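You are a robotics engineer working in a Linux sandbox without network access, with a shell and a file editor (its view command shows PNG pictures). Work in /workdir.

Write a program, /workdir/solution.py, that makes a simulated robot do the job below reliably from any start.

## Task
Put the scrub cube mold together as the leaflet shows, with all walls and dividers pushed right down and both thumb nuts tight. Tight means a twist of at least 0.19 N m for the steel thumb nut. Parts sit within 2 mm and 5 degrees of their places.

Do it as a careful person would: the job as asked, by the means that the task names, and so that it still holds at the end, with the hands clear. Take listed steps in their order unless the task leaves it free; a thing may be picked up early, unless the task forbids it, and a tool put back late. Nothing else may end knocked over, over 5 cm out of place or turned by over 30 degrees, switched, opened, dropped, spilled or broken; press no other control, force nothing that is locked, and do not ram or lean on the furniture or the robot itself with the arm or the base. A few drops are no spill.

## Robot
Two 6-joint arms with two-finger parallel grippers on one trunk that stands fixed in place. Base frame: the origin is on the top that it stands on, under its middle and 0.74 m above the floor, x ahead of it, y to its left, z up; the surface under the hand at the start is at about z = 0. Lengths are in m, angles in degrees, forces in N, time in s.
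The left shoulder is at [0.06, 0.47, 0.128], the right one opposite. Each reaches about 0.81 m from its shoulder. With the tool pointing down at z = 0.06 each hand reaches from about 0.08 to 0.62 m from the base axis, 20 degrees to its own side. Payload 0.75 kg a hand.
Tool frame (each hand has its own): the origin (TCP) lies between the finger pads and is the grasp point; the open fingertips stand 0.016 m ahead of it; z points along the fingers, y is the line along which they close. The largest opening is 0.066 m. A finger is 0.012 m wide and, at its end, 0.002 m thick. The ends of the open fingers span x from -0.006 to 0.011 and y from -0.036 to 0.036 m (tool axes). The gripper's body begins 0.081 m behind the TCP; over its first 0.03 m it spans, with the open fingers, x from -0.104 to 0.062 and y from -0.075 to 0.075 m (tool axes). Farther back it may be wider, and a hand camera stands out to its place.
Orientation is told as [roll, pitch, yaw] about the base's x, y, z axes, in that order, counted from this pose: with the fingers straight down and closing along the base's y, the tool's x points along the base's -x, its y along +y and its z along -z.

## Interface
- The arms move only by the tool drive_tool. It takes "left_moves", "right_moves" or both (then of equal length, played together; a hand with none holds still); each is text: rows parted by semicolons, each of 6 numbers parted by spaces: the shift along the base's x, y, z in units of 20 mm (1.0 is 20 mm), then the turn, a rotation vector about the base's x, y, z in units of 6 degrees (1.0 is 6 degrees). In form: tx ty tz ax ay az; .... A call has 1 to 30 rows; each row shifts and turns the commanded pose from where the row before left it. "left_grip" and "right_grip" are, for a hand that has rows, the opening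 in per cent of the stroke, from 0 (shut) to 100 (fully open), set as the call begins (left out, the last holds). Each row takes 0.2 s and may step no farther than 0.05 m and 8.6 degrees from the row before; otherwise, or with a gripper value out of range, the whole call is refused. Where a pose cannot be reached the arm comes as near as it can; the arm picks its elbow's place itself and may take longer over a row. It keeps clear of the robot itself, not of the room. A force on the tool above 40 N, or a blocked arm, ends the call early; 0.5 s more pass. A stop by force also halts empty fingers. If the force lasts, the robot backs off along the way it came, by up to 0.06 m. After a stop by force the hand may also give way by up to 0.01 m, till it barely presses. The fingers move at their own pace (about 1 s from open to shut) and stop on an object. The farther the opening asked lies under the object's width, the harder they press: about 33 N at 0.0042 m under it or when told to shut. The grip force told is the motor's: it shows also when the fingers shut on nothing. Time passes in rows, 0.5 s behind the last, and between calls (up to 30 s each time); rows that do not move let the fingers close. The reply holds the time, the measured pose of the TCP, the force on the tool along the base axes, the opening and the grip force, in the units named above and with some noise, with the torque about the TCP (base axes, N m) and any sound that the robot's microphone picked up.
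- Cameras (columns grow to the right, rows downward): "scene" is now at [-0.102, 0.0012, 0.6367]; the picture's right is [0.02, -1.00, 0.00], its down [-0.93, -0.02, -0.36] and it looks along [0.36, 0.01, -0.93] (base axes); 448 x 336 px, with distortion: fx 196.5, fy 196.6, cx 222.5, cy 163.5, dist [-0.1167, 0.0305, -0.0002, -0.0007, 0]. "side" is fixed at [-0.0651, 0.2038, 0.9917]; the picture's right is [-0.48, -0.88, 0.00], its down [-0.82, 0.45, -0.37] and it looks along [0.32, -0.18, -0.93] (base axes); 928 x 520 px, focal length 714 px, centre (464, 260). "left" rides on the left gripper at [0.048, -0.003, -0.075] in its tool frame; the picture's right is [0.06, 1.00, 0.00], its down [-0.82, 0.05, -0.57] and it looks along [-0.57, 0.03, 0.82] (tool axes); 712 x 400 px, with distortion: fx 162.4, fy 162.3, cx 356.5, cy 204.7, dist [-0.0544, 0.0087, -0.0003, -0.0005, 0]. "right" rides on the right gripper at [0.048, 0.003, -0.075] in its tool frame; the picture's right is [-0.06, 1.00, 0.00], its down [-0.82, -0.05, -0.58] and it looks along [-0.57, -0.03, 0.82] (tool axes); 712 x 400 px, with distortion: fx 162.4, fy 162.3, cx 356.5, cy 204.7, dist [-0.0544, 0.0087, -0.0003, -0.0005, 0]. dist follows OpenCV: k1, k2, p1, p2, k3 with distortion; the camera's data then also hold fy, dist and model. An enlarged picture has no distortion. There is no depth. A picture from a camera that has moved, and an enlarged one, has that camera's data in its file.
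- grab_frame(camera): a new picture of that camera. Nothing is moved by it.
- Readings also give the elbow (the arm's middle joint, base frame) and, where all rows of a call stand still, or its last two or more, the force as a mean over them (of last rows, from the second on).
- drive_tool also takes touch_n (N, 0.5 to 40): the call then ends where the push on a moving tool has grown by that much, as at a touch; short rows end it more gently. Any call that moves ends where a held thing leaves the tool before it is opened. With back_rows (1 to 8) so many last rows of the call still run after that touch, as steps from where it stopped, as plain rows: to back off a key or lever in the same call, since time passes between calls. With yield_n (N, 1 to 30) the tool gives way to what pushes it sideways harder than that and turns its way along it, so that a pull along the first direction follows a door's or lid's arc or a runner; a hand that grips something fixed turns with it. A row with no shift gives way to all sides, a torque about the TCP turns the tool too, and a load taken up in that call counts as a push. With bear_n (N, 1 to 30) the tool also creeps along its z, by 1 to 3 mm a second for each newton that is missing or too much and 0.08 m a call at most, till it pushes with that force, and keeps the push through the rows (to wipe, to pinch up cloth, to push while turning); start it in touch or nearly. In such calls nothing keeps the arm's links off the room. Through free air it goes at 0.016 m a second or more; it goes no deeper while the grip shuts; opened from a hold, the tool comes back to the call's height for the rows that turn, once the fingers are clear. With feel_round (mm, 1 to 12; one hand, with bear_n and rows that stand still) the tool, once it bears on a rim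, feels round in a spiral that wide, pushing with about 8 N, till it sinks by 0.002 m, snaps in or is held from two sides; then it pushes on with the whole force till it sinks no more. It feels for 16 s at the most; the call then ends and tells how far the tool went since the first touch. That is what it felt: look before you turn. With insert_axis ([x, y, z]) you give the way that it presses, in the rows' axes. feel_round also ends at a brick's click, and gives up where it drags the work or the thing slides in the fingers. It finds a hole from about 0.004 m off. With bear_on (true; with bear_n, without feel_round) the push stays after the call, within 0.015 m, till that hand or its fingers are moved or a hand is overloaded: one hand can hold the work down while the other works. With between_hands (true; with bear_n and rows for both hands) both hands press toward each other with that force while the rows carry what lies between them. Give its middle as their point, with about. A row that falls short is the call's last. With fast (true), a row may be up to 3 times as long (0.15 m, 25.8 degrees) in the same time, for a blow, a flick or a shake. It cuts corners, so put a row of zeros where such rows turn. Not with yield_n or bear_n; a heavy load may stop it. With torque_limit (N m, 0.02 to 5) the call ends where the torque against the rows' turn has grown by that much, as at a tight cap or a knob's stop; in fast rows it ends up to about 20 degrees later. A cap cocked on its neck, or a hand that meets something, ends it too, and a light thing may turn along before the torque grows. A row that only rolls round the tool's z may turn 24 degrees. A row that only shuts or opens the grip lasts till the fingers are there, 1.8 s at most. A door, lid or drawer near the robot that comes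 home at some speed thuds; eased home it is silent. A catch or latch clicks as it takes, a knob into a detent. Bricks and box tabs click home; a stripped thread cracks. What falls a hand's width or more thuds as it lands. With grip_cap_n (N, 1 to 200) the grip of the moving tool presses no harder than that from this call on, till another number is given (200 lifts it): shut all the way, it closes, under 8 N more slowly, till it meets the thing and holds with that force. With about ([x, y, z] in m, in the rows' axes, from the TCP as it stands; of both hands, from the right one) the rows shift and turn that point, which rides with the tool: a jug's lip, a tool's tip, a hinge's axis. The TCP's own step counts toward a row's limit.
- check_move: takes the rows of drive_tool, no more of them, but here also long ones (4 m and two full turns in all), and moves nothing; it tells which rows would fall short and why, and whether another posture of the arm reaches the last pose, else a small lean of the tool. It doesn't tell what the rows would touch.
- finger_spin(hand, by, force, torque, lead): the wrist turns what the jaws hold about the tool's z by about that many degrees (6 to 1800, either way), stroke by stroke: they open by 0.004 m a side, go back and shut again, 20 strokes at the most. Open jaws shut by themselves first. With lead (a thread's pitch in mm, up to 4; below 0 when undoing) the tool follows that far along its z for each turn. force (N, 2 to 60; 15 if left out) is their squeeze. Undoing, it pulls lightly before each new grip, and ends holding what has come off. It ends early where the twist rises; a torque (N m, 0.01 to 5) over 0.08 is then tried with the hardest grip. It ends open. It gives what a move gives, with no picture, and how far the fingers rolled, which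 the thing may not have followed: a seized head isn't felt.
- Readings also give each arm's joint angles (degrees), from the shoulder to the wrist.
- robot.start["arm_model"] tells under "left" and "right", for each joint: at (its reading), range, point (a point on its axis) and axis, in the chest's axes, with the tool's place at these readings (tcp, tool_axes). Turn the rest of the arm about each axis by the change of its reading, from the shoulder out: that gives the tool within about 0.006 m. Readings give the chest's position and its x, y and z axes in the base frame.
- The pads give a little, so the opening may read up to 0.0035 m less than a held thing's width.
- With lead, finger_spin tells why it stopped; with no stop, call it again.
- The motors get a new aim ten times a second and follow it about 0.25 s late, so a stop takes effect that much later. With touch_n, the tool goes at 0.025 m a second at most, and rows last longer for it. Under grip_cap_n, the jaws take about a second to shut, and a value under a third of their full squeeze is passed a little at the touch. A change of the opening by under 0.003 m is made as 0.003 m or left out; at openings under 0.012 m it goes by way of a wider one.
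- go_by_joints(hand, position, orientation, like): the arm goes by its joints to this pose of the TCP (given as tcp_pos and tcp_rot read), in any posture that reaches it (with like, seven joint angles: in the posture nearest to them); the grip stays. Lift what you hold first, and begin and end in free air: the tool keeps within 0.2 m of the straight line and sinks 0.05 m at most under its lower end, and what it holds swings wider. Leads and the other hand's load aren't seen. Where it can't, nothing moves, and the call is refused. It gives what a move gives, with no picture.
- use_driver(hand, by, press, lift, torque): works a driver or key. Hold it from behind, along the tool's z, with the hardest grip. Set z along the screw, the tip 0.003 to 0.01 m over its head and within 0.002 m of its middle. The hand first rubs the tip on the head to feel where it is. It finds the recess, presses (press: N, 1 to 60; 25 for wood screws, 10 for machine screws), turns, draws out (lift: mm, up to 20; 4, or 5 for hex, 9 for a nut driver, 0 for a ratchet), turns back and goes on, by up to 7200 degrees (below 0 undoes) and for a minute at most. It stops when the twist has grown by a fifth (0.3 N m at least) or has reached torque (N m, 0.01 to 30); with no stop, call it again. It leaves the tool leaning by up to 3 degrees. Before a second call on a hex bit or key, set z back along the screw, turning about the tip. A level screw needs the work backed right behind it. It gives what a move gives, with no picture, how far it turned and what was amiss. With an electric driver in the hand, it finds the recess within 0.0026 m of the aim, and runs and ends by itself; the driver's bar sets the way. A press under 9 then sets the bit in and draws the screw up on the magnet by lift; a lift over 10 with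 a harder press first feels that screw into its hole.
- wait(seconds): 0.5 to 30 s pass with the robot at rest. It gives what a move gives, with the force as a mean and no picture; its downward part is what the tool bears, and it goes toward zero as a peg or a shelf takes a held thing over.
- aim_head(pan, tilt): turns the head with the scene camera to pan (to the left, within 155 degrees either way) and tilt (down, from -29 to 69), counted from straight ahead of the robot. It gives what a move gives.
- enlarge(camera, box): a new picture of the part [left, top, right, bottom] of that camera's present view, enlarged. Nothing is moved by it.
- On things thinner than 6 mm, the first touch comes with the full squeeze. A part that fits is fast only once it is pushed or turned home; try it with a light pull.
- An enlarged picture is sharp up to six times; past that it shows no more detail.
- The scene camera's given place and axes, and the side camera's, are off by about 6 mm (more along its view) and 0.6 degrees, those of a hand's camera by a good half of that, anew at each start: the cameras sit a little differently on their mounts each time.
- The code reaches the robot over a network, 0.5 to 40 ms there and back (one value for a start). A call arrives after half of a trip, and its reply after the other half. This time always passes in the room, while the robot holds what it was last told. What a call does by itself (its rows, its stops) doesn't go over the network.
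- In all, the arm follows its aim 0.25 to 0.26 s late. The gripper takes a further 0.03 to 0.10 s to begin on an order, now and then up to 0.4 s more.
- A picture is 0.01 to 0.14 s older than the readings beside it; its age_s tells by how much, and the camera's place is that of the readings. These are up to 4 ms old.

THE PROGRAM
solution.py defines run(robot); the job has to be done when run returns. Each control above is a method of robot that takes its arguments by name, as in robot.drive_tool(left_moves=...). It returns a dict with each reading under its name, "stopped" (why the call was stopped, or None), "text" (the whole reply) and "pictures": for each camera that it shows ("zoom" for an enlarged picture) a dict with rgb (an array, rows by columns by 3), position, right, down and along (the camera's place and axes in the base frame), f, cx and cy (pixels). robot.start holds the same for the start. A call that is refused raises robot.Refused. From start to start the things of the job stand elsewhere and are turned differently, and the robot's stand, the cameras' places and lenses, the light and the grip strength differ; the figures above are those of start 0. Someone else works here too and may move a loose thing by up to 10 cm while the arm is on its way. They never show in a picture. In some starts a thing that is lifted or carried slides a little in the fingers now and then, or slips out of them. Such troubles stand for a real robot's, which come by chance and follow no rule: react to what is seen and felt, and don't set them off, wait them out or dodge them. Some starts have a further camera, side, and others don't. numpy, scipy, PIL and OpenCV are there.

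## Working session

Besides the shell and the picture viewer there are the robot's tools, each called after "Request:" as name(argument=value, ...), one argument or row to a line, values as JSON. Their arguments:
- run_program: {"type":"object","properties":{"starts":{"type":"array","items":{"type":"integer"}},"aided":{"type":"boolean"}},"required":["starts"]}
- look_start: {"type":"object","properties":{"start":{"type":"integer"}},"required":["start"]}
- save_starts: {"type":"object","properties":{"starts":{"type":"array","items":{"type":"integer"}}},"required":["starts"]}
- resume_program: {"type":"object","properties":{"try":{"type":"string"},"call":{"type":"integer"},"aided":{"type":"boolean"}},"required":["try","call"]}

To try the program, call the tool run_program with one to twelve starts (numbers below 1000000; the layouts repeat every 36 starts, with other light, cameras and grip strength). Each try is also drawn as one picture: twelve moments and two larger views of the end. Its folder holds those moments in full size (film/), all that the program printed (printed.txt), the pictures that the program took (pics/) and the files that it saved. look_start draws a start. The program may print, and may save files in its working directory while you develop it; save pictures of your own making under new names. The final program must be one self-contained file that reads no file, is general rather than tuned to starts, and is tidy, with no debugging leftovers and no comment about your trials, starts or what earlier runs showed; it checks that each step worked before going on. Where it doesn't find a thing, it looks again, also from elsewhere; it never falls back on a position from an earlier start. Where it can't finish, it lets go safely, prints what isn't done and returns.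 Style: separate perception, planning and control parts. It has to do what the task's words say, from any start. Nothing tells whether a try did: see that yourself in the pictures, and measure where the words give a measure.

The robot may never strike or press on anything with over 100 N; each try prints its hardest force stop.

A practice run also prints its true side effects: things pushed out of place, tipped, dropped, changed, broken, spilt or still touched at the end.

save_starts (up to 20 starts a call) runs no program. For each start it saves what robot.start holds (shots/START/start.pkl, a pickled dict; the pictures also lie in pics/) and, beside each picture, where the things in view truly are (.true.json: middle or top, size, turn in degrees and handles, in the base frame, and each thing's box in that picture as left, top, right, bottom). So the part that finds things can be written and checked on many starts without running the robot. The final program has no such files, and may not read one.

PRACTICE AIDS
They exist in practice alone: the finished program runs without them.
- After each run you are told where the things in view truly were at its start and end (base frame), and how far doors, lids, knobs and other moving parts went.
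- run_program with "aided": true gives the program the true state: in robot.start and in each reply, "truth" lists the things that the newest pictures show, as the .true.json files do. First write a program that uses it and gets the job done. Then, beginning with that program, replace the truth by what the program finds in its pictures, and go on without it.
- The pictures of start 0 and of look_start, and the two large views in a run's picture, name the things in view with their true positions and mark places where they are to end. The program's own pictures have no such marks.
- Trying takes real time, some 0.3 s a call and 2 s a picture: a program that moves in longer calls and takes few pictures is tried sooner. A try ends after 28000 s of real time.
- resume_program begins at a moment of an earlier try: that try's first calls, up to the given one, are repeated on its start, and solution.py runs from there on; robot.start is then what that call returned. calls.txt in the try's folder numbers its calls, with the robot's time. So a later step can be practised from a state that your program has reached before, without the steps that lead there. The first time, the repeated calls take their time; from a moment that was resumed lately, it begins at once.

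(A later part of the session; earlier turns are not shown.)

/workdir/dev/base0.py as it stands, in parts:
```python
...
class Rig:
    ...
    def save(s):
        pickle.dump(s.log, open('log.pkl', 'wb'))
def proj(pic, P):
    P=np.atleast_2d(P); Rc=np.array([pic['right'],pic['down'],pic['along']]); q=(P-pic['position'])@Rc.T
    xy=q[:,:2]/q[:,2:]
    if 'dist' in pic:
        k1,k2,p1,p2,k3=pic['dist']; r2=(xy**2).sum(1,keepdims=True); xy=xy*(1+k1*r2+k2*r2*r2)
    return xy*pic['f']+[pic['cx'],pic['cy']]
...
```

View /tmp/a.png

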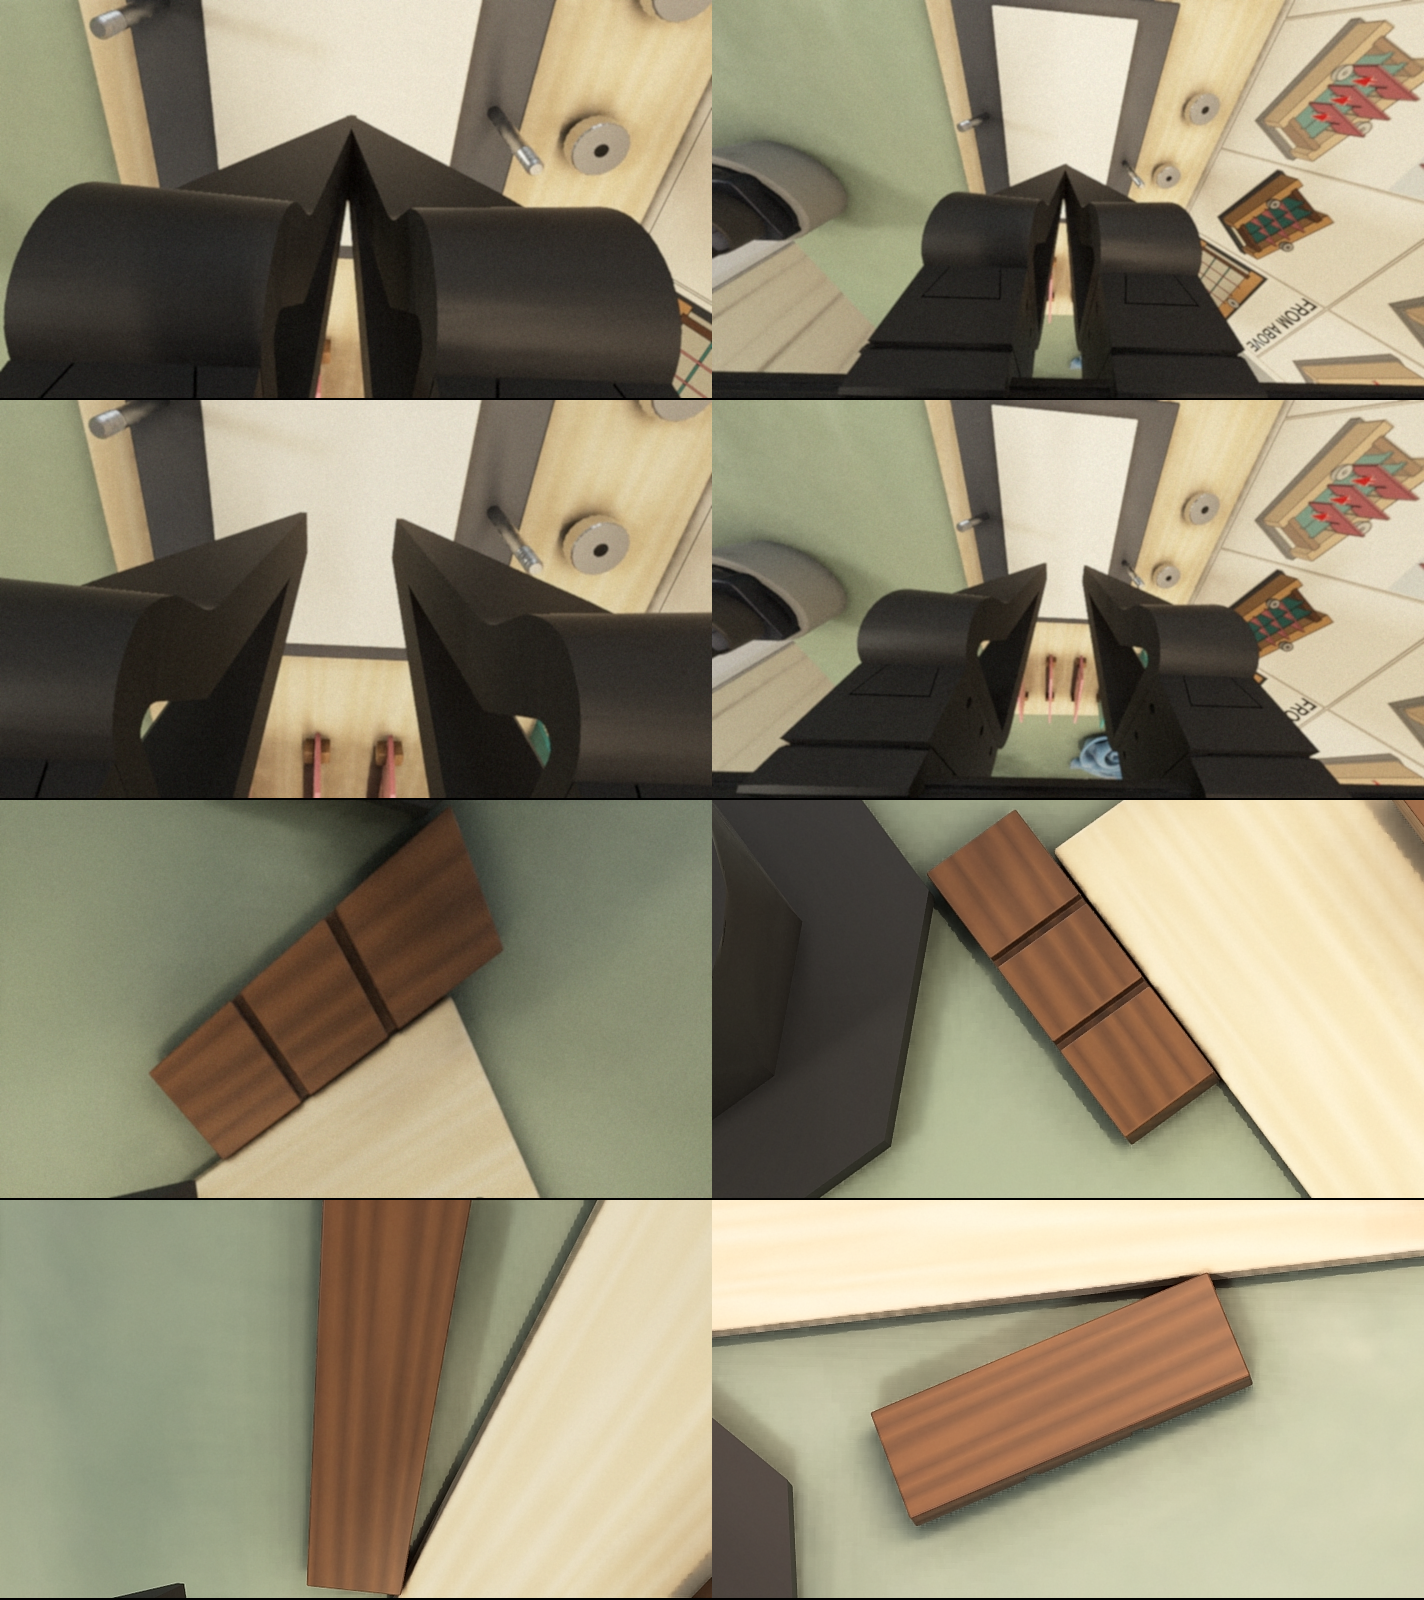

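```bash
mkdir -p /workdir/src && cd /workdir/src && cat > 10_geometry.py <<'EOF'
import itertools

import cv2
import numpy as np
from scipy.spatial import ConvexHull
from scipy.spatial.transform import Rotation

MM = 1e-3
DEG = np.pi / 180
X, Y, Z = np.eye(3)


# ======================================================================
# Geometry: poses are 4 x 4 matrices, small motions are [shift, turn]
# ======================================================================

def turn(vector):
    return Rotation.from_rotvec(vector).as_matrix()


def turn_vector(rotation):
    return Rotation.from_matrix(rotation).as_rotvec()


def pose(position=(0, 0, 0), rotation=np.eye(3)):
    result = np.eye(4)
    result[:3, :3], result[:3, 3] = rotation, position
    return result


def flat_pose(x, y, z, yaw=0.0):
    return pose((x, y, z), turn(Z * yaw))


def inverse(frame):
    return pose(-frame[:3, :3].T @ frame[:3, 3], frame[:3, :3].T)


def apply(frame, points):
    return np.asarray(points) @ frame[:3, :3].T + frame[:3, 3]


def shifted(frame, shift):
    return pose(frame[:3, 3] + shift, frame[:3, :3])


def motion(step, pivot):
    """The rigid motion that turns by step[3:] about pivot and shifts by step[:3]."""
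    rotation = turn(step[3:])
    return pose(pivot - rotation @ pivot + step[:3], rotation)


def stepped(frame, step):
    return pose(frame[:3, 3] + step[:3], turn(step[3:]) @ frame[:3, :3])


def step_between(start, goal):
    return np.r_[goal[:3, 3] - start[:3, 3], turn_vector(goal[:3, :3] @ start[:3, :3].T)]


def norm(vector):
    return float(np.linalg.norm(vector))


def unit(vectors):
    return vectors / np.maximum(np.linalg.norm(vectors, axis=-1, keepdims=True), 1e-12)


def heading(vector):
    return float(np.arctan2(vector[1], vector[0]))


def wrap(angle):
    return (angle + np.pi) % (2 * np.pi) - np.pi


def spread(shift_mm, turn_deg, axes=np.eye(3)):
    """Square root of the covariance of a small motion, from deviations along the given axes."""
    result = np.zeros((6, 6))
    result[:3, :3] = axes * (np.ones(3) * shift_mm * MM)
    result[3:, 3:] = axes * (np.ones(3) * turn_deg * DEG)
    return result


EOF
cat > 20_shapes.py <<'EOF'
# ======================================================================
# The kit: shapes in their own frames (x along, y across, z up)
# ======================================================================

class Shape:
    """Edges to match in pictures and convex solids that hide things. Built in mm, kept in m."""

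    def __init__(self, name, size):
        self.name = name
        self.size = np.array(size, float) * MM
        self.edges = np.zeros((0, 4, 3))      # two ends, then the normals of the two faces
        self.paints = []
        self.rods = []                        # upright cylinders: centre, radius, low, high, paint
        self.solids = []                      # half spaces [normal, offset]
        self.hulls = []

    def add_edge(self, a, b, normal_a, normal_b, paint):
        edge = [np.multiply(a, MM), np.multiply(b, MM), normal_a, normal_b]
        self.edges = np.concatenate([self.edges, [edge]])
        self.paints.append(paint)

    def add_solid(self, corners):
        corners = np.array(corners, float) * MM
        self.solids.append(np.unique(ConvexHull(corners).equations.round(7), axis=0))
        self.hulls.append(corners)

    def add_box(self, xs, ys, zs):
        self.add_solid(list(itertools.product(xs, ys, zs)))

    def add_prism(self, outline, low, high, paint, axes=np.eye(3), ribs=True, rims=(0, 1)):
        """Edges of an anticlockwise outline drawn out along the third of the axes."""
        points = np.array(outline, float)
        along = unit(np.roll(points, -1, 0) - points)
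        normals = np.c_[along[:, 1], -along[:, 0]] @ axes[:2]
        points = points @ axes[:2]
        for i, a in enumerate(points):
            b = points[(i + 1) % len(points)]
            for rim in rims:
                lift = axes[2] * (low, high)[rim]
                self.add_edge(a + lift, b + lift, normals[i], axes[2] * (2 * rim - 1), paint)
            if ribs:
                self.add_edge(a + axes[2] * low, a + axes[2] * high, normals[i - 1], normals[i], paint)

    def add_rod(self, x, y, radius, low, high, paint):
        self.rods.append((np.array([x, y, 0]) * MM, radius * MM, low * MM, high * MM, paint))
        self.add_solid([(*p, z) for p in circle(x, y, radius - 0.2, 10) for z in (low, high)])

    def add_hole(self, x, y, radius, z):
        self.add_prism(circle(x, y, radius, 12), z, z, "hole", ribs=False, rims=(1,))
        self.edges[-12:, 2] = -Z

    def corners(self):
        return np.array(list(itertools.product((-0.5, 0.5), repeat=3))) * self.size


def circle(x, y, radius, count):
    """A polygon whose sides touch the circle at their middles."""
    angles = np.arange(count) * 2 * np.pi / count
    return [x, y] + radius / np.cos(np.pi / count) * np.c_[np.cos(angles), np.sin(angles)]


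def rectangle(length, width):
    return np.array([(-1, -1), (1, -1), (1, 1), (-1, 1)]) * [length / 2, width / 2]


def wall_shape(name, size, grooves, paint):
    """A wall whose grooves (middle, width, depth) open toward -y."""
    shape = Shape(name, size)
    x, y, z = np.array(size) / 2
    outline, ends = [(-x, -y)], [-x]
    for middle, width, depth in grooves:
        a, b = middle - width / 2, middle + width / 2
        outline += [(a, -y), (a, depth - y), (b, depth - y), (b, -y)]
        ends += [a, b]
    shape.add_prism(outline + [(x, -y), (x, y), (-x, y)], -z, z, paint)
    shape.add_box((-x, x), (grooves[0][2] - y, y), (-z, z))
    for span in np.reshape(ends + [x], (-1, 2)):
        shape.add_box(span, (-y, y), (-z, z))
    return shape


def divider_shape(name, length, slots, slots_up, paint):
    shape = Shape(name, (length, 3, 44))
    x, z, side = length / 2, 22, 1 if slots_up else -1
    notches, ends = [], [-x]
    for middle in slots:
        a, b = middle - 2, middle + 2
        notches += [(a - 1, side * z), (a, side * (z - 2)), (a, 0), (b, 0), (b, side * (z - 2)), (b + 1, side * z)]
        ends += [a, b]
    foot = [(-x, 1.5 - z), (1.5 - x, -z)] + ([] if slots_up else notches) + [(x - 1.5, -z), (x, 1.5 - z)]
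    top = [(x, z)] + (notches[::-1] if slots_up else []) + [(-x, z)]
    shape.add_prism(foot + top, -1.5, 1.5, paint, axes=np.array([X, Z, -Y]))
    shape.add_box((-x, x), (-1.5, 1.5), (0, -side * z))
    for span in np.reshape(ends + [x], (-1, 2)):
        shape.add_box(span, (-1.5, 1.5), (-z, z))
    return shape


def long_wall_shape():
    grooves = [(-74.5, 13, 5), (-35, 4, 5), (0, 4, 5), (35, 4, 5), (74.5, 13, 5)]
    shape = wall_shape("long wall", (188, 24, 40), grooves, "pine")
    shape.add_hole(17.5, 0, 3.5, 20)
    return shape


def nut_shape():
    shape = Shape("thumb nut", (26, 26, 16))
    shape.add_rod(0, 0, 13, -2, 7.3, "knurl")
    shape.add_rod(0, 0, 8, -8, -2, "knurl")
    shape.add_prism(circle(0, 0, 12.4, 32), 8, 8, "steel", ribs=False, rims=(1,))
    shape.add_hole(0, 0, 3.2, 8)
    return shape


def base_shape():
    """The mold base; its origin is the middle of its foot."""
    shape = Shape("mold base", (200, 160, 68))
    shape.add_prism(rectangle(199.2, 159.2), 0.4, 11.6, "slate")
    shape.add_box((-99.6, 99.6), (-79.6, 79.6), (0, 11.6))
    shape.add_prism(rectangle(162, 101), 12, 16, "liner", ribs=False, rims=(1,))
    shape.add_box((-81, 81), (-50.5, 50.5), (11, 16))
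    for side in (1, -1):
        shape.add_rod(17.5 * side, 63 * side, 3, 12, 66, "stud")
    return shape


def board_shape():
    """The parts board; its origin is the middle of its top."""
    shape = Shape("parts board", (680, 270, 9))
    shape.add_prism(rectangle(679.4, 269.4), -9, -0.3, "maple", ribs=False, rims=(1,))
    shape.add_box((-339.7, 339.7), (-134.7, 134.7), (-9, -1.5))
    return shape


LONG_WALL = long_wall_shape()
SHORT_WALL = wall_shape("short wall", (111, 12, 36), [(-17.5, 4, 4), (17.5, 4, 4)], "walnut")
LONG_DIVIDER = divider_shape("long divider", 144, (-35, 0, 35), True, "teal")
SHORT_DIVIDER = divider_shape("short divider", 111, (-17.5, 17.5), False, "pink")
NUT = nut_shape()
BASE = base_shape()
BOARD = board_shape()


class Body:
    """A shape at a pose in the room."""

    def __init__(self, shape, at):
        self.shape, self.pose = shape, at


EOF
cat > 30_edges.py <<'EOF'
# ======================================================================
# Perception: matching the edges of known shapes in pictures
# ======================================================================

class View:
    """An enlarged (pinhole) picture and the pose of its camera."""

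    def __init__(self, picture, at=None):
        self.image = cv2.GaussianBlur(np.asarray(picture["rgb"], np.float32), (0, 0), 0.7)
        self.f, self.centre = picture["f"], np.array([picture["cx"], picture["cy"]]) - PIXEL_MIDDLE
        self.pose = camera_pose(picture) if at is None else at
        self.size = np.array(self.image.shape[1::-1])

    def project(self, points):
        local = apply(inverse(self.pose), points)
        depth = np.maximum(local[..., 2], 1e-3)
        return local[..., :2] / depth[..., None] * self.f + self.centre, depth

    def rays(self, pixels):
        flat = (np.asarray(pixels, float) - self.centre) / self.f
        return np.concatenate([flat, np.ones_like(flat[..., :1])], -1) @ self.pose[:3, :3].T

    def on_level(self, pixels, z):
        rays, origin = self.rays(pixels), self.pose[:3, 3]
        return origin + rays * ((z - origin[2]) / rays[..., 2:])

    def shows(self, pixels, margin=3):
        return np.all((pixels >= margin) & (pixels <= self.size - 1 - margin), axis=-1)

    def colours(self, pixels):
        """Colours at a two-dimensional array of pixels."""
        return cv2.remap(self.image, pixels.astype(np.float32), None, cv2.INTER_LINEAR,
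                         borderMode=cv2.BORDER_REPLICATE)


PIXEL_MIDDLE = 0.5


def camera_pose(picture):
    axes = np.array([picture["right"], picture["down"], picture["along"]], float).T
    return pose(picture["position"], turn(turn_vector(axes)))


def hidden(eye, points, body, margin):
    """Which points the body, grown by margin, hides from the eye."""
    to_body = inverse(body.pose)
    eye = apply(to_body, eye)
    rays = apply(to_body, points) - eye
    result = np.zeros(len(points), bool)
    for solid in body.shape.solids:
        rate = rays @ solid[:, :3].T
        rate[np.abs(rate) < 1e-12] = 1e-12
        crossing = (margin - solid[:, 3] - solid[:, :3] @ eye) / rate
        enter = np.where(rate < 0, crossing, 0).max(1)
        leave = np.where(rate > 0, crossing, 1).min(1)
        result |= enter < leave
    return result


def edges_facing(shape, eye):
    """Ends, outward direction (zero on a crease) and paint of the edges turned to the eye."""
    a, b, first, second = shape.edges.transpose(1, 0, 2)
    sight = unit(eye - (a + b) / 2)
    lit_first, lit_second = (sight * first).sum(1) > 0, (sight * second).sum(1) > 0
    outward = np.where((lit_first ^ lit_second)[:, None], first + second, 0)
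    holes = np.array(shape.paints) == "hole"
    outward[holes] = np.cross(unit(b - a), second)[holes]
    keep = np.where(holes, lit_second, lit_first | lit_second)
    edges = list(zip(a[keep], b[keep], outward[keep], np.array(shape.paints)[keep]))
    for centre, radius, low, high, paint in shape.rods:
        toward = (eye - centre) * [1, 1, 0]
        if norm(toward) > 1.5 * radius:
            for side in (1, -1):
                out = turn(Z * side * np.arccos(radius / norm(toward))) @ unit(toward)
                edges.append((centre + out * radius + Z * low, centre + out * radius + Z * high, out, paint))
    return edges


class Probes:
    """Points on the edges that a view should show, each with the edges found across it."""
    SPACING = 7
    CHOICES = 5

    def __init__(self, view, bodies, others, reach):
        self.view = view
        self.place(bodies, others)
        if len(self.points):
            self.search(int(reach))
        else:
            self.offsets = self.weights = np.zeros((0, self.CHOICES))

    def place(self, bodies, others):
        view, eye = self.view, self.view.pose[:3, 3]
        rows = [np.zeros((0, 11))]
        for index, body in enumerate(bodies):
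            for a, b, outward, paint in edges_facing(body.shape, apply(inverse(body.pose), eye)):
                a, b = apply(body.pose, [a, b])
                fractions = np.linspace(0, 1, 3 + int(norm(b - a) / 0.01))
                pixels, depth = view.project(a + np.outer(fractions, b - a))
                inside = view.shows(pixels, -40) & (depth > 0.02)
                lengths = np.linalg.norm(np.diff(pixels, axis=0), axis=1) * (inside[1:] & inside[:-1])
                total = lengths.sum()
                if total < (1 if paint in ("hole", "steel") else 5):
                    continue
                count = max(1, round(total / self.SPACING / max(1, (total / 70) ** 0.5)))
                chosen = np.interp((np.arange(count) + 0.5) * total / count, np.r_[0, lengths.cumsum()], fractions)
                shared = np.r_[unit(b - a), body.pose[:3, :3] @ outward, PAINT_NAMES.index(paint), index]
                rows.append(np.c_[a + np.outer(chosen, b - a), np.tile(shared, (count, 1))])
        rows = np.concatenate(rows)
        rows = rows[view.shows(view.project(rows[:, :3])[0], 4)]
        for body in list(bodies) + list(others):
            rows = rows[~hidden(eye, rows[:, :3], body, -0.05 * MM)]
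        self.points = rows[:, :3]
        self.paints, self.owners = rows[:, 9].astype(int), rows[:, 10].astype(int)
        self.pixels, depth = view.project(self.points)
        along = unit(view.project(self.points + rows[:, 3:6] * 1e-4)[0] - self.pixels)
        self.normals = along[:, ::-1] * [1, -1]
        slant = -((self.pixels - self.view.centre) * self.normals).sum(1) / view.f
        self.rates = np.c_[self.normals, slant] @ view.pose[:3, :3].T * (view.f / depth)[:, None]
        outward = (self.rates * rows[:, 6:9]).sum(1)
        self.on_outline = outward != 0
        self.normals[outward < 0] *= -1
        self.rates[outward < 0] *= -1

    def search(self, reach):
        steps = np.arange(-reach - 4, reach + 5)
        line = self.pixels[:, None] + steps[:, None] * self.normals[:, None]
        along = (self.normals[:, ::-1] * [1, -1])[:, None]
        colour = sum(self.view.colours(line + along * k) for k in (-2, -0.7, 0.7, 2)) / 4
        change = np.zeros(colour.shape[:2])
        change[:, 1:-1] = np.linalg.norm(colour[:, 2:] - colour[:, :-2], axis=2)
        before, at, after = change[:, 3:-5], change[:, 4:-4], change[:, 5:-3]
        peak = (at > before) & (at >= after) & self.view.shows(line[:, 4:-4], 2)
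        offsets = steps[4:-4] + 0.5 * (before - after) / np.minimum(before - 2 * at + after, -1e-6)
        sharp = at - 0.7 * np.minimum(change[:, 1:-7], change[:, 7:-1])
        strength = np.maximum(sharp, 0) / (colour[:, 4:-4].mean(2) + 60)
        weights = peak * strength ** 2 / (strength ** 2 + 0.06 ** 2)
        best = np.argsort(-weights, axis=1)[:, :2 * self.CHOICES]
        row = np.arange(len(best))[:, None]
        weights = weights[row, best] * self.paint_match(colour[row, best + 2], colour[row, best + 6])
        offsets = np.where(weights > 0, offsets[row, best], 0)
        best = np.argsort(-weights, axis=1)[:, :self.CHOICES]
        self.offsets, self.weights = offsets[row, best], weights[row, best]

    def paint_match(self, inner, outer):
        inner, outer = likeness(inner, self.paints[:, None]), likeness(outer, self.paints[:, None])
        match = np.where(self.on_outline[:, None], inner * (1 - 0.4 * outer), 0.8 * np.maximum(inner, outer))
        return 0.15 + 0.85 * match

    def jacobian(self, pivot):
        return np.c_[self.rates, np.cross(self.points - pivot, self.rates)]


class Match:
    """One guess of a rigid motion of bodies, and how well the pictures bear it out."""

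    def __init__(self, views, bodies, others, pivot, root, state, reach):
        self.state = state
        self.motion = motion(root @ state, pivot)
        moved = [Body(body.shape, self.motion @ body.pose) for body in bodies]
        self.probes = [Probes(view, moved, others, reach) for view in views]
        self.rates = np.concatenate([p.jacobian(apply(self.motion, pivot)) for p in self.probes]) @ root
        self.offsets = np.concatenate([p.offsets for p in self.probes])
        self.weights = np.concatenate([p.weights for p in self.probes])
        self.owners = np.concatenate([p.owners for p in self.probes])
        self.count = len(self.owners)
        self.agreement = self.nearness(state[None], 1.2)[0].max(1)
        self.support = float(self.agreement.mean()) if self.count else 0.0
        self.score = self.agreement.sum() - 0.15 * self.count - 0.5 * state @ state
        information = (self.rates.T * np.minimum(2 * self.agreement, 1)) @ self.rates + np.eye(len(state))
        self.covariance = root @ np.linalg.inv(information) @ root.T

    def nearness(self, states, blur):
        misses = self.offsets - ((states - self.state) @ self.rates.T)[..., None]
        return self.weights * np.exp(-0.5 * np.minimum((misses / blur) ** 2, 40))

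    def scores(self, states, blur):
        return self.nearness(states, blur).max(2).sum(1) - 0.5 * (states ** 2).sum(1)

    def improved(self, states, blurs):
        """Expectation maximisation of several states at once, on the edges found here."""
        for blur in blurs:
            shares = self.nearness(states, blur)
            shares /= shares.sum(2, keepdims=True) + 0.25
            trust, pull = shares.sum(2), (shares * self.offsets).sum(2)
            noise = max(blur, 1.0) ** 2
            normal = (self.rates.T * trust[:, None]) @ self.rates / noise + np.eye(len(self.state))
            right = pull @ self.rates / noise - self.state
            states = self.state + np.linalg.solve(normal, right[..., None])[..., 0]
        return states

    def promising(self, reach, count):
        """The few best distinct states within reach, from a broad search."""
        blur = max(1.5, reach / 8)
        states = np.random.default_rng(0).normal(size=(int(50 * reach), len(self.state))) * 1.15
        states[0] = 0
        scores = np.concatenate([self.scores(chunk, blur) for chunk in np.array_split(states, 16)])
        states = self.improved(states[np.argsort(-scores)[:24]], np.geomspace(blur, 1.2, 7))
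        scores = self.scores(states, 1.3)
        chosen = []
        for index in np.argsort(-scores):
            apart = all(np.percentile(np.abs(self.rates @ (states[index] - s)), 90) > 2 for s in chosen)
            if apart and (not chosen or scores[index] > 0.7 * scores.max()):
                chosen.append(states[index])
        return chosen[:count]

    def support_of(self, index):
        mine = self.owners == index
        return (float(self.agreement[mine].mean()) if mine.any() else 0.0), int(mine.sum())


def match_bodies(views, bodies, others, pivot, root):
    """The rigid motion (about pivot, likely within root) that lays the bodies on the pictures."""
    def at(state, reach):
        return Match(views, bodies, others, pivot, root, state, reach)

    first = at(np.zeros(root.shape[1]), 5)
    if first.count < 8:
        return first
    reach = float(np.clip(2.8 * np.percentile(np.linalg.norm(first.rates, axis=1), 85), 6, 70))
    results = []
    for state in at(first.state, reach).promising(reach, 3):
        for near, blurs in ((8, (2.5, 1.8, 1.3, 1.0)), (5, (1.2, 0.9, 0.7, 0.7))):
            if reach > 12 or near == 5:
                state = at(state, near).improved(state[None], blurs)[0]
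        results.append(at(state, 5))
    return max(results, key=lambda result: result.score)


EOF
cat > 25_paint.py <<'EOF'
PAINT_NAMES = ["pine", "walnut", "teal", "pink", "steel", "knurl", "stud", "hole", "slate", "liner", "maple", "finger"]


def likeness(rgb, paints):
    return np.ones(rgb.shape[:-1])


EOF
cd ../dev; cat > lib.py <<'EOF'
import glob,pickle,json,time,sys
for _f in sorted(glob.glob('/workdir/src/[1-9]*.py')): exec(compile(open(_f).read(),_f,'exec'))
from PIL import Image
np.set_printoptions(precision=2,suppress=True,linewidth=200)
SH={'long mold wall':LONG_WALL,'short mold wall':SHORT_WALL,'long divider':LONG_DIVIDER,'short divider':SHORT_DIVIDER,'steel thumb nut':NUT,'mold base':BASE,'mold parts board':BOARD}
def truth(s):
    T={}
    for f in glob.glob(f'/workdir/shots/{s%36}/pics/*.true.json'):
        for t in json.load(open(f))['things']: T[(t['name'],tuple(t['centre']))]=t
    out=[]
    for k in sorted(T):
        t=T[k]
        if t['name'] not in SH: continue
        c=list(t['centre']); sh=SH[t['name']]
        if sh in (BASE,BOARD): c[2]=0.009
        b=Body(sh,flat_pose(*c,t['yaw']*DEG)); b.tilt=t['tilt']; out.append(b)
    return out
def fs(s): return '[%s | %s]'%(' '.join('%5.2f'%v for v in s[:3]/MM),' '.join('%5.2f'%v for v in s[3:]/DEG))
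def draw(p,scale=1):
    im=np.clip(p.view.image,0,255).astype(np.uint8)
    im=cv2.resize(im,None,fx=scale,fy=scale,interpolation=cv2.INTER_CUBIC)
    ag=(p.weights*np.exp(-.5*(p.offsets/1.2)**2)).max(1) if len(p.points) else []
    for uv,a in zip(p.pixels,ag):
        cv2.circle(im,tuple(int(round(v*16)) for v in (uv+.5)*scale-.5),20,(0,255,0) if a>.4 else (0,90,255) if a>.15 else (255,0,0),-1,cv2.LINE_AA,4)
    return im
def sheet(ims,out='/tmp/a.png',cols=2):
    w=max(i.shape[1] for i in ims); h=max(i.shape[0] for i in ims)
    W=Image.new('RGB',(w*cols,h*((len(ims)+cols-1)//cols)))
    for k,i in enumerate(ims): W.paste(Image.fromarray(np.clip(i,0,255).astype(np.uint8)),(w*(k%cols),h*(k//cols)))
    W.save(out)
def tcp(r,h):
    return pose(r[h+'_tcp_pos'],Rotation.from_euler('xyz',r[h+'_tcp_rot'],degrees=True).as_matrix()@np.diag([-1.,1,-1]))
def looks(path):
    L=pickle.load(open(path,'rb')); last=None
    for n,k,r,c in L:
        if 'left_tcp_pos' in r: last=r
        if n=='enlarge': yield k['camera'],r['pictures']['zoom'],last,c
EOF
cat > t1.py <<'EOF'
from lib import *
def grip_shape(w):
    s=Shape('hand',(1,1,1)); y=w/2/MM
    for sd in (1,-1):
        s.add_solid([(x,sd*(y+d),19) for x in(-9,9) for d in (-3,5)]+[(x,sd*(y+d),-45) for x in(-30,27) for d in (-1,22)])
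        s.add_box((-32,32),(sd*(y+1),sd*(y+30)),(-81,-40))
    s.add_box((-104,40),(-75,75),(-110,-68))
    return s
if __name__=='__main__':
  ims=[];out=[]
  for s in (33,34,26):
    T=truth(s); st=[b for b in T if b.shape in (BASE,BOARD,LONG_WALL)]; ot=[b for b in T if b not in st]
    for cam,pic,r,c in looks(f'/workdir/runs/006_start{s}/log.pkl'):
        if cam not in('left','right') or abs(pic['cy']-360)>40: continue
        v=View(pic); H=tcp(r,cam); t0=time.time()
        m=match_bodies([v],st,ot+[Body(grip_shape(r[cam+'_width']),H)],H[:3,3],spread(5,3))
        Ht=inverse(m.motion)@H
        e=step_between(H,Ht); et=np.r_[H[:3,:3].T@e[:3],H[:3,:3].T@e[3:]]
        print(s,cam[0],np.array(r[cam+'_joint angles']),'world',fs(e),'tool',fs(et),'%.2f %d %.1fs'%(m.support,m.count,time.time()-t0))
        ims.append(draw(m.probes[0])); out.append((s,cam,pic,r,Ht))
  sheet(ims[:4]+ims[-4:]); pickle.dump(out,open('/tmp/t1.pkl','wb'))
EOF
python3 t1.py
```

```text
33 l [ 55.1  32.8   0.   58.    1.1  89.9 -34.4] world [ 5.29  2.01  1.16 |  2.75 -2.16  1.26] tool [ 1.96  5.28 -1.27 | -2.19  2.70 -1.31] 0.46 177 0.1s
33 l [ 60.4  12.3   0.   89.7   0.9  79.4 -16.4] world [ 5.52  0.74  4.37 |  3.12 -2.62  0.79] tool [-0.49  5.45 -4.49 | -3.26  2.41 -0.89] 0.49 356 0.3s
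33 l [ 60.8  31.9   0.   59.9   1.1  89.2 -35.7] world [ 5.03  1.95  1.63 |  2.39 -2.69  0.98] tool [ 2.50  4.73 -1.75 | -2.40  2.65 -1.05] 0.47 163 0.2s
33 l [ 60.   21.3   0.   71.7   1.   88.9 -41.8] world [ 7.32 -1.13  2.17 |  3.42 -2.25  1.14] tool [ 0.41  7.32 -2.42 | -1.49  3.77 -1.29] 0.47 176 0.1s
33 l [ 63.4  29.1   0.   57.7  -1.   94.1 141.3] world [ 9.77 -2.00  2.16 |  1.43 -0.40  1.44] tool [-0.11 -9.98 -2.12 |  0.07 -1.49 -1.44] 0.44 163 0.2s
33 l [53.6 23.5  0.  69.   0.8 89.2 -1.5] world [ 2.64 -0.17  2.97 |  3.64 -2.70  1.25] tool [-1.57  2.02 -3.05 | -4.26  1.42 -1.39] 0.47 457 0.4s
33 l [  61.4   15.9    0.    80.8    0.1   86.4 -136.3] world [13.51 -4.44  2.99 |  2.80 -1.00  0.38] tool [14.09 -0.01 -3.56 |  2.96  0.08 -0.50] 0.27 463 0.3s
33 l [57.7 21.1  0.  72.8  0.7 86.2 25.2] world [ 2.84 -0.56  2.63 |  3.30 -2.32  1.25] tool [-2.68  1.03 -2.66 | -4.02 -0.20 -1.28] 0.48 461 0.3s
33 l [  60.5   46.6    0.    29.6   -7.6  113.3 -107.1] world [ 4.19 -3.58  3.97 |  2.61 -3.59  2.05] tool [ 3.46  3.70 -4.52 |  1.78  3.67 -2.68] 0.44 355 0.3s
33 l [ 54.1  10.5   0.   94.3  -8.5  64.  -96.8] world [-0.68 -3.24 -3.74 | -0.36 -5.80 -0.50] tool [-2.66  1.96  3.74 | -2.99  4.93  0.88] 0.37 326 0.2s
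33 l [ 55.7  10.9   0.   95.9  -8.4  63.3 -69.5] world [ 4.49  0.37  7.78 |  2.04 -2.42  0.36] tool [ 3.60  4.80 -6.69 | -0.63  3.11  0.24] 0.49 203 0.2s
33 l [ 59.4  45.5   0.   35.4  -7.8 105.6 -87.3] world [ 3.40 -6.21  2.62 |  3.77 -3.84  1.70] tool [-0.36  6.72 -3.42 |  1.14  5.10 -2.10] 0.47 205 0.2s
33 l [ 60.4  14.1   0.   83.    2.5  85.2 118.4] world [ 3.96 -0.44  2.16 |  1.73 -2.19  0.86] tool [-1.66 -3.47 -2.38 |  0.97 -2.57 -0.99] 0.45 181 0.1s
33 l [ 57.    7.1   0.  101.6   3.6  60.4  93.7] world [ 1.76  0.81  1.44 |  1.84 -1.02  0.22] tool [-1.78 -0.72 -1.46 | -0.81 -1.95  0.08] 0.43 155 0.1s
33 r [ 66.   41.7   0.   43.8   1.2  96.8 -30.5] world [ 5.80 -1.34  2.63 | -0.27  4.77 -4.64] tool [ 2.06 -5.50 -2.80 | -4.88 -0.45  4.50] 0.55 147 0.1s
33 r [ 67.   35.5   0.   53.4   1.2  93.2 -24. ] world [ 5.91  0.41  3.29 | -1.11  4.81 -4.68] tool [-0.22 -5.81 -3.49 | -4.94  0.87  4.60] 0.48 135 0.2s
33 r [ 64.4  54.8   0.   15.3   1.1 110.1   2.2] world [ 8.05 -4.01  0.82 |  0.54  5.03 -4.02] tool [-0.16 -8.97 -0.99 | -4.73  1.76  4.04] 0.47 151 0.2s
33 r [ 67.3  40.2   0.   48.    1.2  93.9 -25.5] world [ 4.89 -1.64  2.98 | -0.21  4.53 -4.80] tool [ 1.95 -4.70 -3.10 | -4.64 -0.17  4.69] 0.52 144 0.2s
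33 r [  68.8   29.5    0.    59.5    0.    94.3 -127.9] world [ 0.92  5.95  5.98 | -0.70  2.99 -4.52] tool [ 2.38 -5.15 -6.31 |  0.35 -3.26  4.37] 0.43 158 0.2s
33 r [ 67.3  47.2   0.   29.8   1.4 104.  -39.9] world [ 6.46 -2.07  2.63 | -0.20  4.73 -4.24] tool [ 3.91 -5.45 -2.81 | -4.55 -1.37  4.22] 0.47 169 0.2s
33 r [66.8 36.3  0.  52.8  1.1 92.5 -7.3] world [ 6.18 -0.18  2.71 | -0.85  4.86 -4.80] tool [-1.46 -5.93 -2.88 | -4.55  2.04  4.74] 0.52 123 0.2s
33 r [ 67.   31.6   0.   58.3  -1.4  91.9 135.8] world [ 2.37 -4.39  2.81 |  0.71  4.00 -4.93] tool [-5.06  0.61 -2.61 |  3.67  2.12  4.78] 0.51 166 0.2s
33 r [  64.    35.9    0.    45.8    0.2   88.8 -126.5] world [-0.76 -4.73  1.13 |  1.43  3.26 -4.38] tool [-1.47  4.31 -1.87 |  1.56 -2.31  4.90] 0.51 416 0.2s
33 r [ 59.4  23.3   0.   78.2  12.4  72.  -72.1] world [ 2.13  6.43  3.76 | -0.43  4.30 -5.16] tool [-4.47 -5.78 -2.58 | -2.32 -2.12  5.95] 0.46 187 0.2s
33 r [ 67.   34.5   0.   57.5 -10.   82.   -5.3] world [ 3.43 -0.05  0.07 | -0.46  4.08 -5.01] tool [-0.91 -3.25  0.61 | -3.35  2.53  4.94] 0.44 158 0.1s
33 r [  58.6   38.7    0.    44.4    3.7  106.4 -151.9] world [ 0.42  2.78  3.09 | -0.90  2.59 -4.06] tool [ 1.22 -2.09 -3.40 |  1.28 -2.77  3.83] 0.41 151 0.2s
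33 r [ 65.5  39.7   0.   38.8 -10.5 101.7  85. ] world [ 1.11 -3.06  0.19 |  0.76  2.71 -4.51] tool [-2.16 -2.44  0.23 |  1.08  2.86  4.34] 0.45 221 0.1s
33 r [ 69.1  30.4   0.   56.8  -5.1  90.5 -40.4] world [ 7.23 -0.97  2.27 |  0.06  5.23 -4.81] tool [ 3.36 -6.68 -1.57 | -5.05 -1.34  4.82] 0.48 166 0.2s
34 l [ 59.9  26.6   0.   68.1   0.7  85.9 -29.6] world [ 1.15  1.72  0.78 | -1.89  2.87 -0.92] tool [ 1.71  1.15 -0.79 |  2.88 -1.85  0.96] 0.45 182 0.1s
34 l [ 66.9   8.2   0.   95.1   0.8  77.8 -10.1] world [-0.65  1.33  4.62 | -1.14  2.85 -0.23] tool [ 1.52 -0.41 -4.60 |  3.03 -0.46  0.28] 0.47 267 0.2s
34 l [ 66.5  26.7   0.   68.6   0.9  85.4 -30.3] world [ 0.72  2.09  1.75 | -1.58  2.92 -1.14] tool [ 2.16  0.43 -1.75 |  2.71 -1.89  1.18] 0.49 166 0.1s
34 l [ 66.   16.6   0.   78.5   0.7  86.4 -36.2] world [ 0.67 -1.82  1.80 | -0.68  3.04 -0.68] tool [-1.61  0.99 -1.85 |  2.82 -1.29  0.74] 0.48 189 0.1s
34 l [ 68.6  24.8   0.   64.6  -1.   92.  147. ] world [ 0.72  3.01  2.94 | -1.99  4.48 -1.16] tool [-3.18 -0.10 -2.85 | -3.95  2.85  1.28] 0.48 152 0.2s
34 l [59.2 17.5  0.  78.   0.5 85.8  4.1] world [-1.69  0.57  2.86 | -1.12  2.12 -0.61] tool [ 1.50 -1.08 -2.82 |  2.37  0.31  0.66] 0.50 394 0.2s
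34 l [  67.7   11.6    0.    86.8    0.1   84.3 -130.1] world [-2.69 -1.40  3.32 | -1.25  2.89 -0.61] tool [-2.25  2.05 -3.31 | -2.05 -2.35  0.76] 0.47 283 0.2s
34 l [63.3 16.   0.  80.6  0.2 83.3 30.6] world [-2.39 -0.33  2.46 | -0.56  2.36 -0.50] tool [ 1.84 -1.58 -2.46 |  1.74  1.69  0.49] 0.52 396 0.2s
34 l [  65.3   37.     0.    46.9   -6.6  106.1 -101.1] world [-0.30 -0.29  1.98 | -1.47  2.75 -1.17] tool [-0.21 -0.18 -2.00 | -0.82 -2.76  1.67] 0.48 278 0.3s
34 l [ 60.2   5.7   0.  100.4 -10.2  63.7 -89.8] world [-0.32  1.51  4.39 | -1.71  2.66 -0.13] tool [ 1.13 -0.73 -4.46 | -0.33 -3.11 -0.47] 0.55 241 0.2s
34 l [ 62.1   6.    0.  102.1  -9.8  62.5 -62.5] world [ 0.03  1.39  0.61 | -0.68  2.82 -0.16] tool [ 1.15 -0.70 -0.70 |  1.79 -2.28 -0.21] 0.47 164 0.1s
34 l [ 64.2  37.3   0.   50.2  -7.4  99.7 -81.5] world [-0.33 -5.35 -3.32 |  0.32  3.09 -1.34] tool [-3.77  4.48  2.35 |  1.80 -2.17  1.86] 0.51 213 0.2s
34 l [ 66.7   9.9   0.   88.5   2.5  83.6 124.5] world [-3.04  1.68  2.54 | -1.75  3.31 -0.66] tool [ 0.22  3.60 -2.34 | -1.89  3.20  0.80] 0.52 161 0.1s
34 l [ 63.9   2.8   0.  106.9   1.6  59.  101.4] world [-3.10  2.63  0.46 | -1.55  2.24 -0.08] tool [ 0.86  3.84 -1.14 | -0.15  2.68 -0.44] 0.51 150 0.1s
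34 r [ 71.7  43.2   0.   42.7   1.1  96.3 -28.8] world [-0.94  1.45 -1.21 | -1.16  0.69 -1.20] tool [-1.63  0.61  1.19 | -0.93  0.97  1.21] 0.43 158 0.1s
34 r [ 73.   36.9   0.   52.4   1.   92.8 -22.1] world [-0.79  1.34 -0.78 |  0.19  0.77 -1.68] tool [-1.43  0.65  0.76 | -0.79 -0.30  1.65] 0.42 149 0.2s
34 r [ 70.   54.8   0.   16.9   0.7 108.7   4.4] world [ 2.65  0.99 -0.22 | -0.29  1.72 -1.07] tool [-1.99 -2.02  0.18 | -1.46  0.95  1.07] 0.45 164 0.1s
34 r [ 73.   41.4   0.   47.1   1.1  93.3 -23.1] world [-1.36  0.67 -1.06 | -0.85  0.57 -1.27] tool [-0.84  1.25  1.08 | -0.69  0.75  1.28] 0.42 161 0.1s
34 r [  75.    30.5    0.    59.     0.2   93.6 -125.3] world [ 4.84 -1.70  0.54 | -0.50  2.39 -1.03] tool [ 3.93  3.29 -0.54 |  0.39 -2.45  0.91] 0.44 146 0.2s
34 r [ 73.1  49.3   0.   26.9   1.2 104.8 -37.8] world [-0.85  0.32 -0.78 | -0.55  0.74 -1.05] tool [-0.61  0.66  0.80 | -0.89  0.22  1.05] 0.46 186 0.1s
34 r [72.7 38.   0.  51.   0.9 92.9 -4.8] world [ 0.65  1.12 -0.53 | -0.78  1.23 -1.27] tool [-1.25 -0.40  0.49 | -1.08  1.01  1.25] 0.50 120 0.2s
34 r [ 73.1  32.8   0.   57.4  -1.1  91.7 138.2] world [ 1.05 -1.19 -3.37 | -0.24  0.27 -1.21] tool [-1.39  0.48  3.42 |  0.40 -0.10  1.20] 0.51 160 0.1s
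34 r [  70.1   35.6    0.    47.6   -1.1   87.3 -123.8] world [-0.48 -4.68 -1.95 |  0.86  0.65 -1.11] tool [-1.76  4.63  1.19 |  0.86 -0.27  1.25] 0.47 376 0.2s
34 r [ 66.1  23.3   0.   79.3  11.2  69.9 -65.2] world [-2.63  1.37 -0.58 | -0.70  0.09 -1.77] tool [-2.51  1.26  1.13 | -0.10  0.55  1.82] 0.39 201 0.3s
34 r [ 72.8  36.3   0.   55.5 -10.3  83.4   0.4] world [ 0.90  0.29 -1.50 | -0.44  1.72 -1.20] tool [-0.40 -0.49  1.65 | -1.42  1.13  1.14] 0.43 152 0.2s
34 r [  64.7   37.6    0.    48.6    4.1  103.1 -146. ] world [ 1.55 -0.17 -0.17 | -0.58  1.10 -1.29] tool [ 1.25  0.94 -0.01 |  0.29 -1.27  1.22] 0.45 168 0.1s
34 r [ 71.3  40.3   0.   38.9 -10.1 101.8  91. ] world [ 1.44  1.10  1.21 | -0.08  0.76 -1.09] tool [-1.12  1.54 -1.05 |  0.54  0.69  1.00] 0.41 300 0.2s
34 r [ 75.3  32.4   0.   54.9  -5.3  91.4 -34. ] world [ 0.04 -2.30 -1.16 |  0.46  1.19 -1.40] tool [ 2.15  0.81  1.16 | -1.02 -0.70  1.43] 0.47 187 0.2s
26 l [ 51.8  23.3   0.   74.2   0.8  83.6 -37.8] world [-4.65  2.17  0.44 | -2.21  1.39  2.38] tool [ 2.21 -4.64 -0.33 |  1.42 -2.25 -2.32] 0.47 176 0.1s
26 l [ 56.9   3.9   0.  101.1   0.6  76.2 -19.8] world [-4.68  1.36  3.09 | -1.49  2.18  2.58] tool [ 2.46 -4.29 -2.98 |  2.50 -0.99 -2.52] 0.45 261 0.2s
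26 l [ 58.1  21.5   0.   77.    0.9  82.3 -38.7] world [-0.52  3.42  1.10 | -2.08  3.28  2.52] tool [ 3.34 -0.93 -1.08 |  3.02 -2.49 -2.47] 0.47 164 0.2s
26 l [ 56.9  11.9   0.   85.6   0.8  83.7 -45. ] world [-4.72  0.65  1.11 | -1.53  1.69  2.52] tool [-0.33 -4.78 -0.99 |  1.35 -1.91 -2.47] 0.46 189 0.1s
26 l [ 60.8  18.7   0.   74.6  -0.8  87.8 139.1] world [ 6.43 -1.60  1.09 | -2.03  3.96  2.28] tool [ 0.24 -6.61 -1.12 | -3.53  2.79 -2.17] 0.48 153 0.2s
26 l [49.8 14.7  0.  82.6  0.7 84.  -5.6] world [-6.67 -2.18  2.30 | -1.38  0.83  2.60] tool [ 2.05 -6.75 -2.16 |  1.53 -0.70 -2.56] 0.48 395 0.2s
26 l [  58.1    6.7    0.    93.4    0.    82.1 -139.5] world [-0.25 -2.75  1.57 | -0.57  1.63  2.59] tool [ 0.54  2.66 -1.66 | -1.11 -1.45 -2.52] 0.45 288 0.2s
26 l [54.3 12.6  0.  85.8  0.2 81.9 22. ] world [-6.74 -4.24  1.55 | -1.08  1.12  2.70] tool [ 3.44 -7.19 -1.52 |  1.53  0.37 -2.69] 0.51 383 0.4s
26 l [  57.7   30.4    0.    58.5   -7.6  100.1 -107.6] world [-1.13  0.08 -0.03 | -1.03  1.30  1.91] tool [-1.07 -0.37  0.01 | -0.51 -1.87 -1.63] 0.47 248 0.2s
26 l [  49.5    2.7    0.   104.5   -7.9   60.6 -101.3] world [-1.29  5.00  4.44 | -2.83  1.98  2.55] tool [ 1.85 -4.20 -5.03 | -1.17 -2.49 -3.29] 0.53 230 0.1s
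26 l [ 51.5   3.1   0.  106.1  -8.1  59.8 -73.6] world [-3.27  2.96  1.00 | -1.81  1.93  2.70] tool [ 0.39 -4.08 -1.90 |  0.60 -1.98 -3.17] 0.48 180 0.2s
26 l [ 56.8  31.3   0.   61.   -8.1  93.8 -88.1] world [-1.09  1.84 -0.44 | -1.60  1.74  2.20] tool [ 0.09 -2.07  0.67 | -0.00 -2.56 -1.97] 0.48 171 0.2s
26 l [ 56.9   5.3   0.   94.9   2.4  81.9 114.7] world [ 0.24 -3.99  1.31 | -1.68  2.29  2.47] tool [ 3.29 -2.23 -1.36 | -1.01  2.75 -2.35] 0.49 165 0.1s
26 l [ 52.5  -0.5   0.  111.2   4.7  58.9  89. ] world [-1.16 -3.28  2.60 | -1.79  2.08  3.08] tool [ 3.12 -2.26 -2.01 |  0.34  2.14 -3.52] 0.47 143 0.1s
26 r [ 66.1  41.2   0.   42.8   1.1  98.2 -22.7] world [ 0.45  6.51 -1.62 |  2.01 -1.25 -0.32] tool [-6.56 -0.38  1.44 |  1.20 -2.05  0.28] 0.48 109 0.2s
26 r [ 67.1  34.4   0.   53.4   1.2  94.2 -16.1] world [ 0.28  3.48 -2.67 |  3.29 -1.69  0.17] tool [-3.56  0.05  2.58 |  1.29 -3.46 -0.24] 0.53 97 0.1s
26 r [ 64.4  54.5   0.   13.8   1.1 112.1  11. ] world [ 2.16 10.61 -2.02 |  0.70 -1.14 -0.66] tool [-9.86  4.49  2.01 |  0.50 -1.25  0.65] 0.50 129 0.2s
26 r [ 67.4  39.4   0.   47.2   1.1  95.6 -17. ] world [-0.54  6.23 -1.45 |  2.33 -1.57 -0.20] tool [-6.19  1.10  1.30 |  1.33 -2.48  0.16] 0.50 111 0.2s
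26 r [  68.8   28.5    0.    58.9    0.    96.1 -119.6] world [-1.57 11.82  5.84 |  0.85 -2.03  0.16] tool [-0.04 -11.60 -6.46 |  0.54  2.14 -0.06] 0.48 170 0.2s
26 r [ 67.5  46.    0.   29.7   1.3 105.3 -31.8] world [ 1.94 11.69 -0.76 |  0.48 -0.61 -0.32] tool [-11.20 -3.88  0.60 |  0.68 -0.38  0.31] 0.48 144 0.2s
26 r [66.7 35.3  0.  52.   1.1 94.3  0.8] world [ 0.64 14.47 -1.94 |  1.62 -1.74  0.05] tool [-13.52  5.30  1.66 |  0.92 -2.19 -0.06] 0.53 87 0.1s
26 r [ 67.2  30.9   0.   57.3  -1.4  93.7 144. ] world [ 2.28  6.32 -2.42 |  1.28 -1.14 -0.13] tool [ 5.74  3.66  2.18 | -1.39  0.99  0.19] 0.44 153 0.1s
26 r [  64.2   35.3    0.    44.7   -0.1   90.6 -118.1] world [-5.55  4.83 -2.33 |  1.58 -2.53 -0.17] tool [-5.55 -4.68  2.62 |  1.48  2.59 -0.09] 0.50 418 0.3s
26 r [ 59.2  21.7   0.   78.5  12.7  72.6 -75.4] world [-2.75 15.25 -1.47 | -0.12 -1.96  0.47] tool [-12.43 -7.86  5.09 |  1.22  1.35 -0.87] 0.52 176 0.2s
26 r [ 67.5  33.1   0.   58.  -10.8  82.5  -8.3] world [ 2.36 16.08  0.57 |  1.19 -0.74  0.65] tool [-16.19  1.44  0.51 |  0.40 -1.44 -0.40] 0.45 128 0.2s
26 r [  58.2   37.5    0.    43.1    4.8  108.4 -155.2] world [ 0.04  4.34 -0.58 |  0.37 -1.64 -0.59] tool [ 2.56 -3.56  0.16 | -0.51  1.57  0.68] 0.42 171 0.2s
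26 r [ 66.   40.5   0.   35.1 -11.3 105.3  81.3] world [-0.17  9.58  0.39 | -0.15 -2.85 -0.10] tool [ 3.01  9.01 -1.33 | -0.71 -2.74  0.35] 0.46 171 0.1s
26 r [ 69.2  28.9   0.   57.2  -5.4  90.6 -43.6] world [ 2.18 11.56 -0.71 |  1.88 -0.71  0.08] tool [-9.86 -6.34  1.19 |  1.38 -1.46  0.11] 0.47 141 0.1s
```

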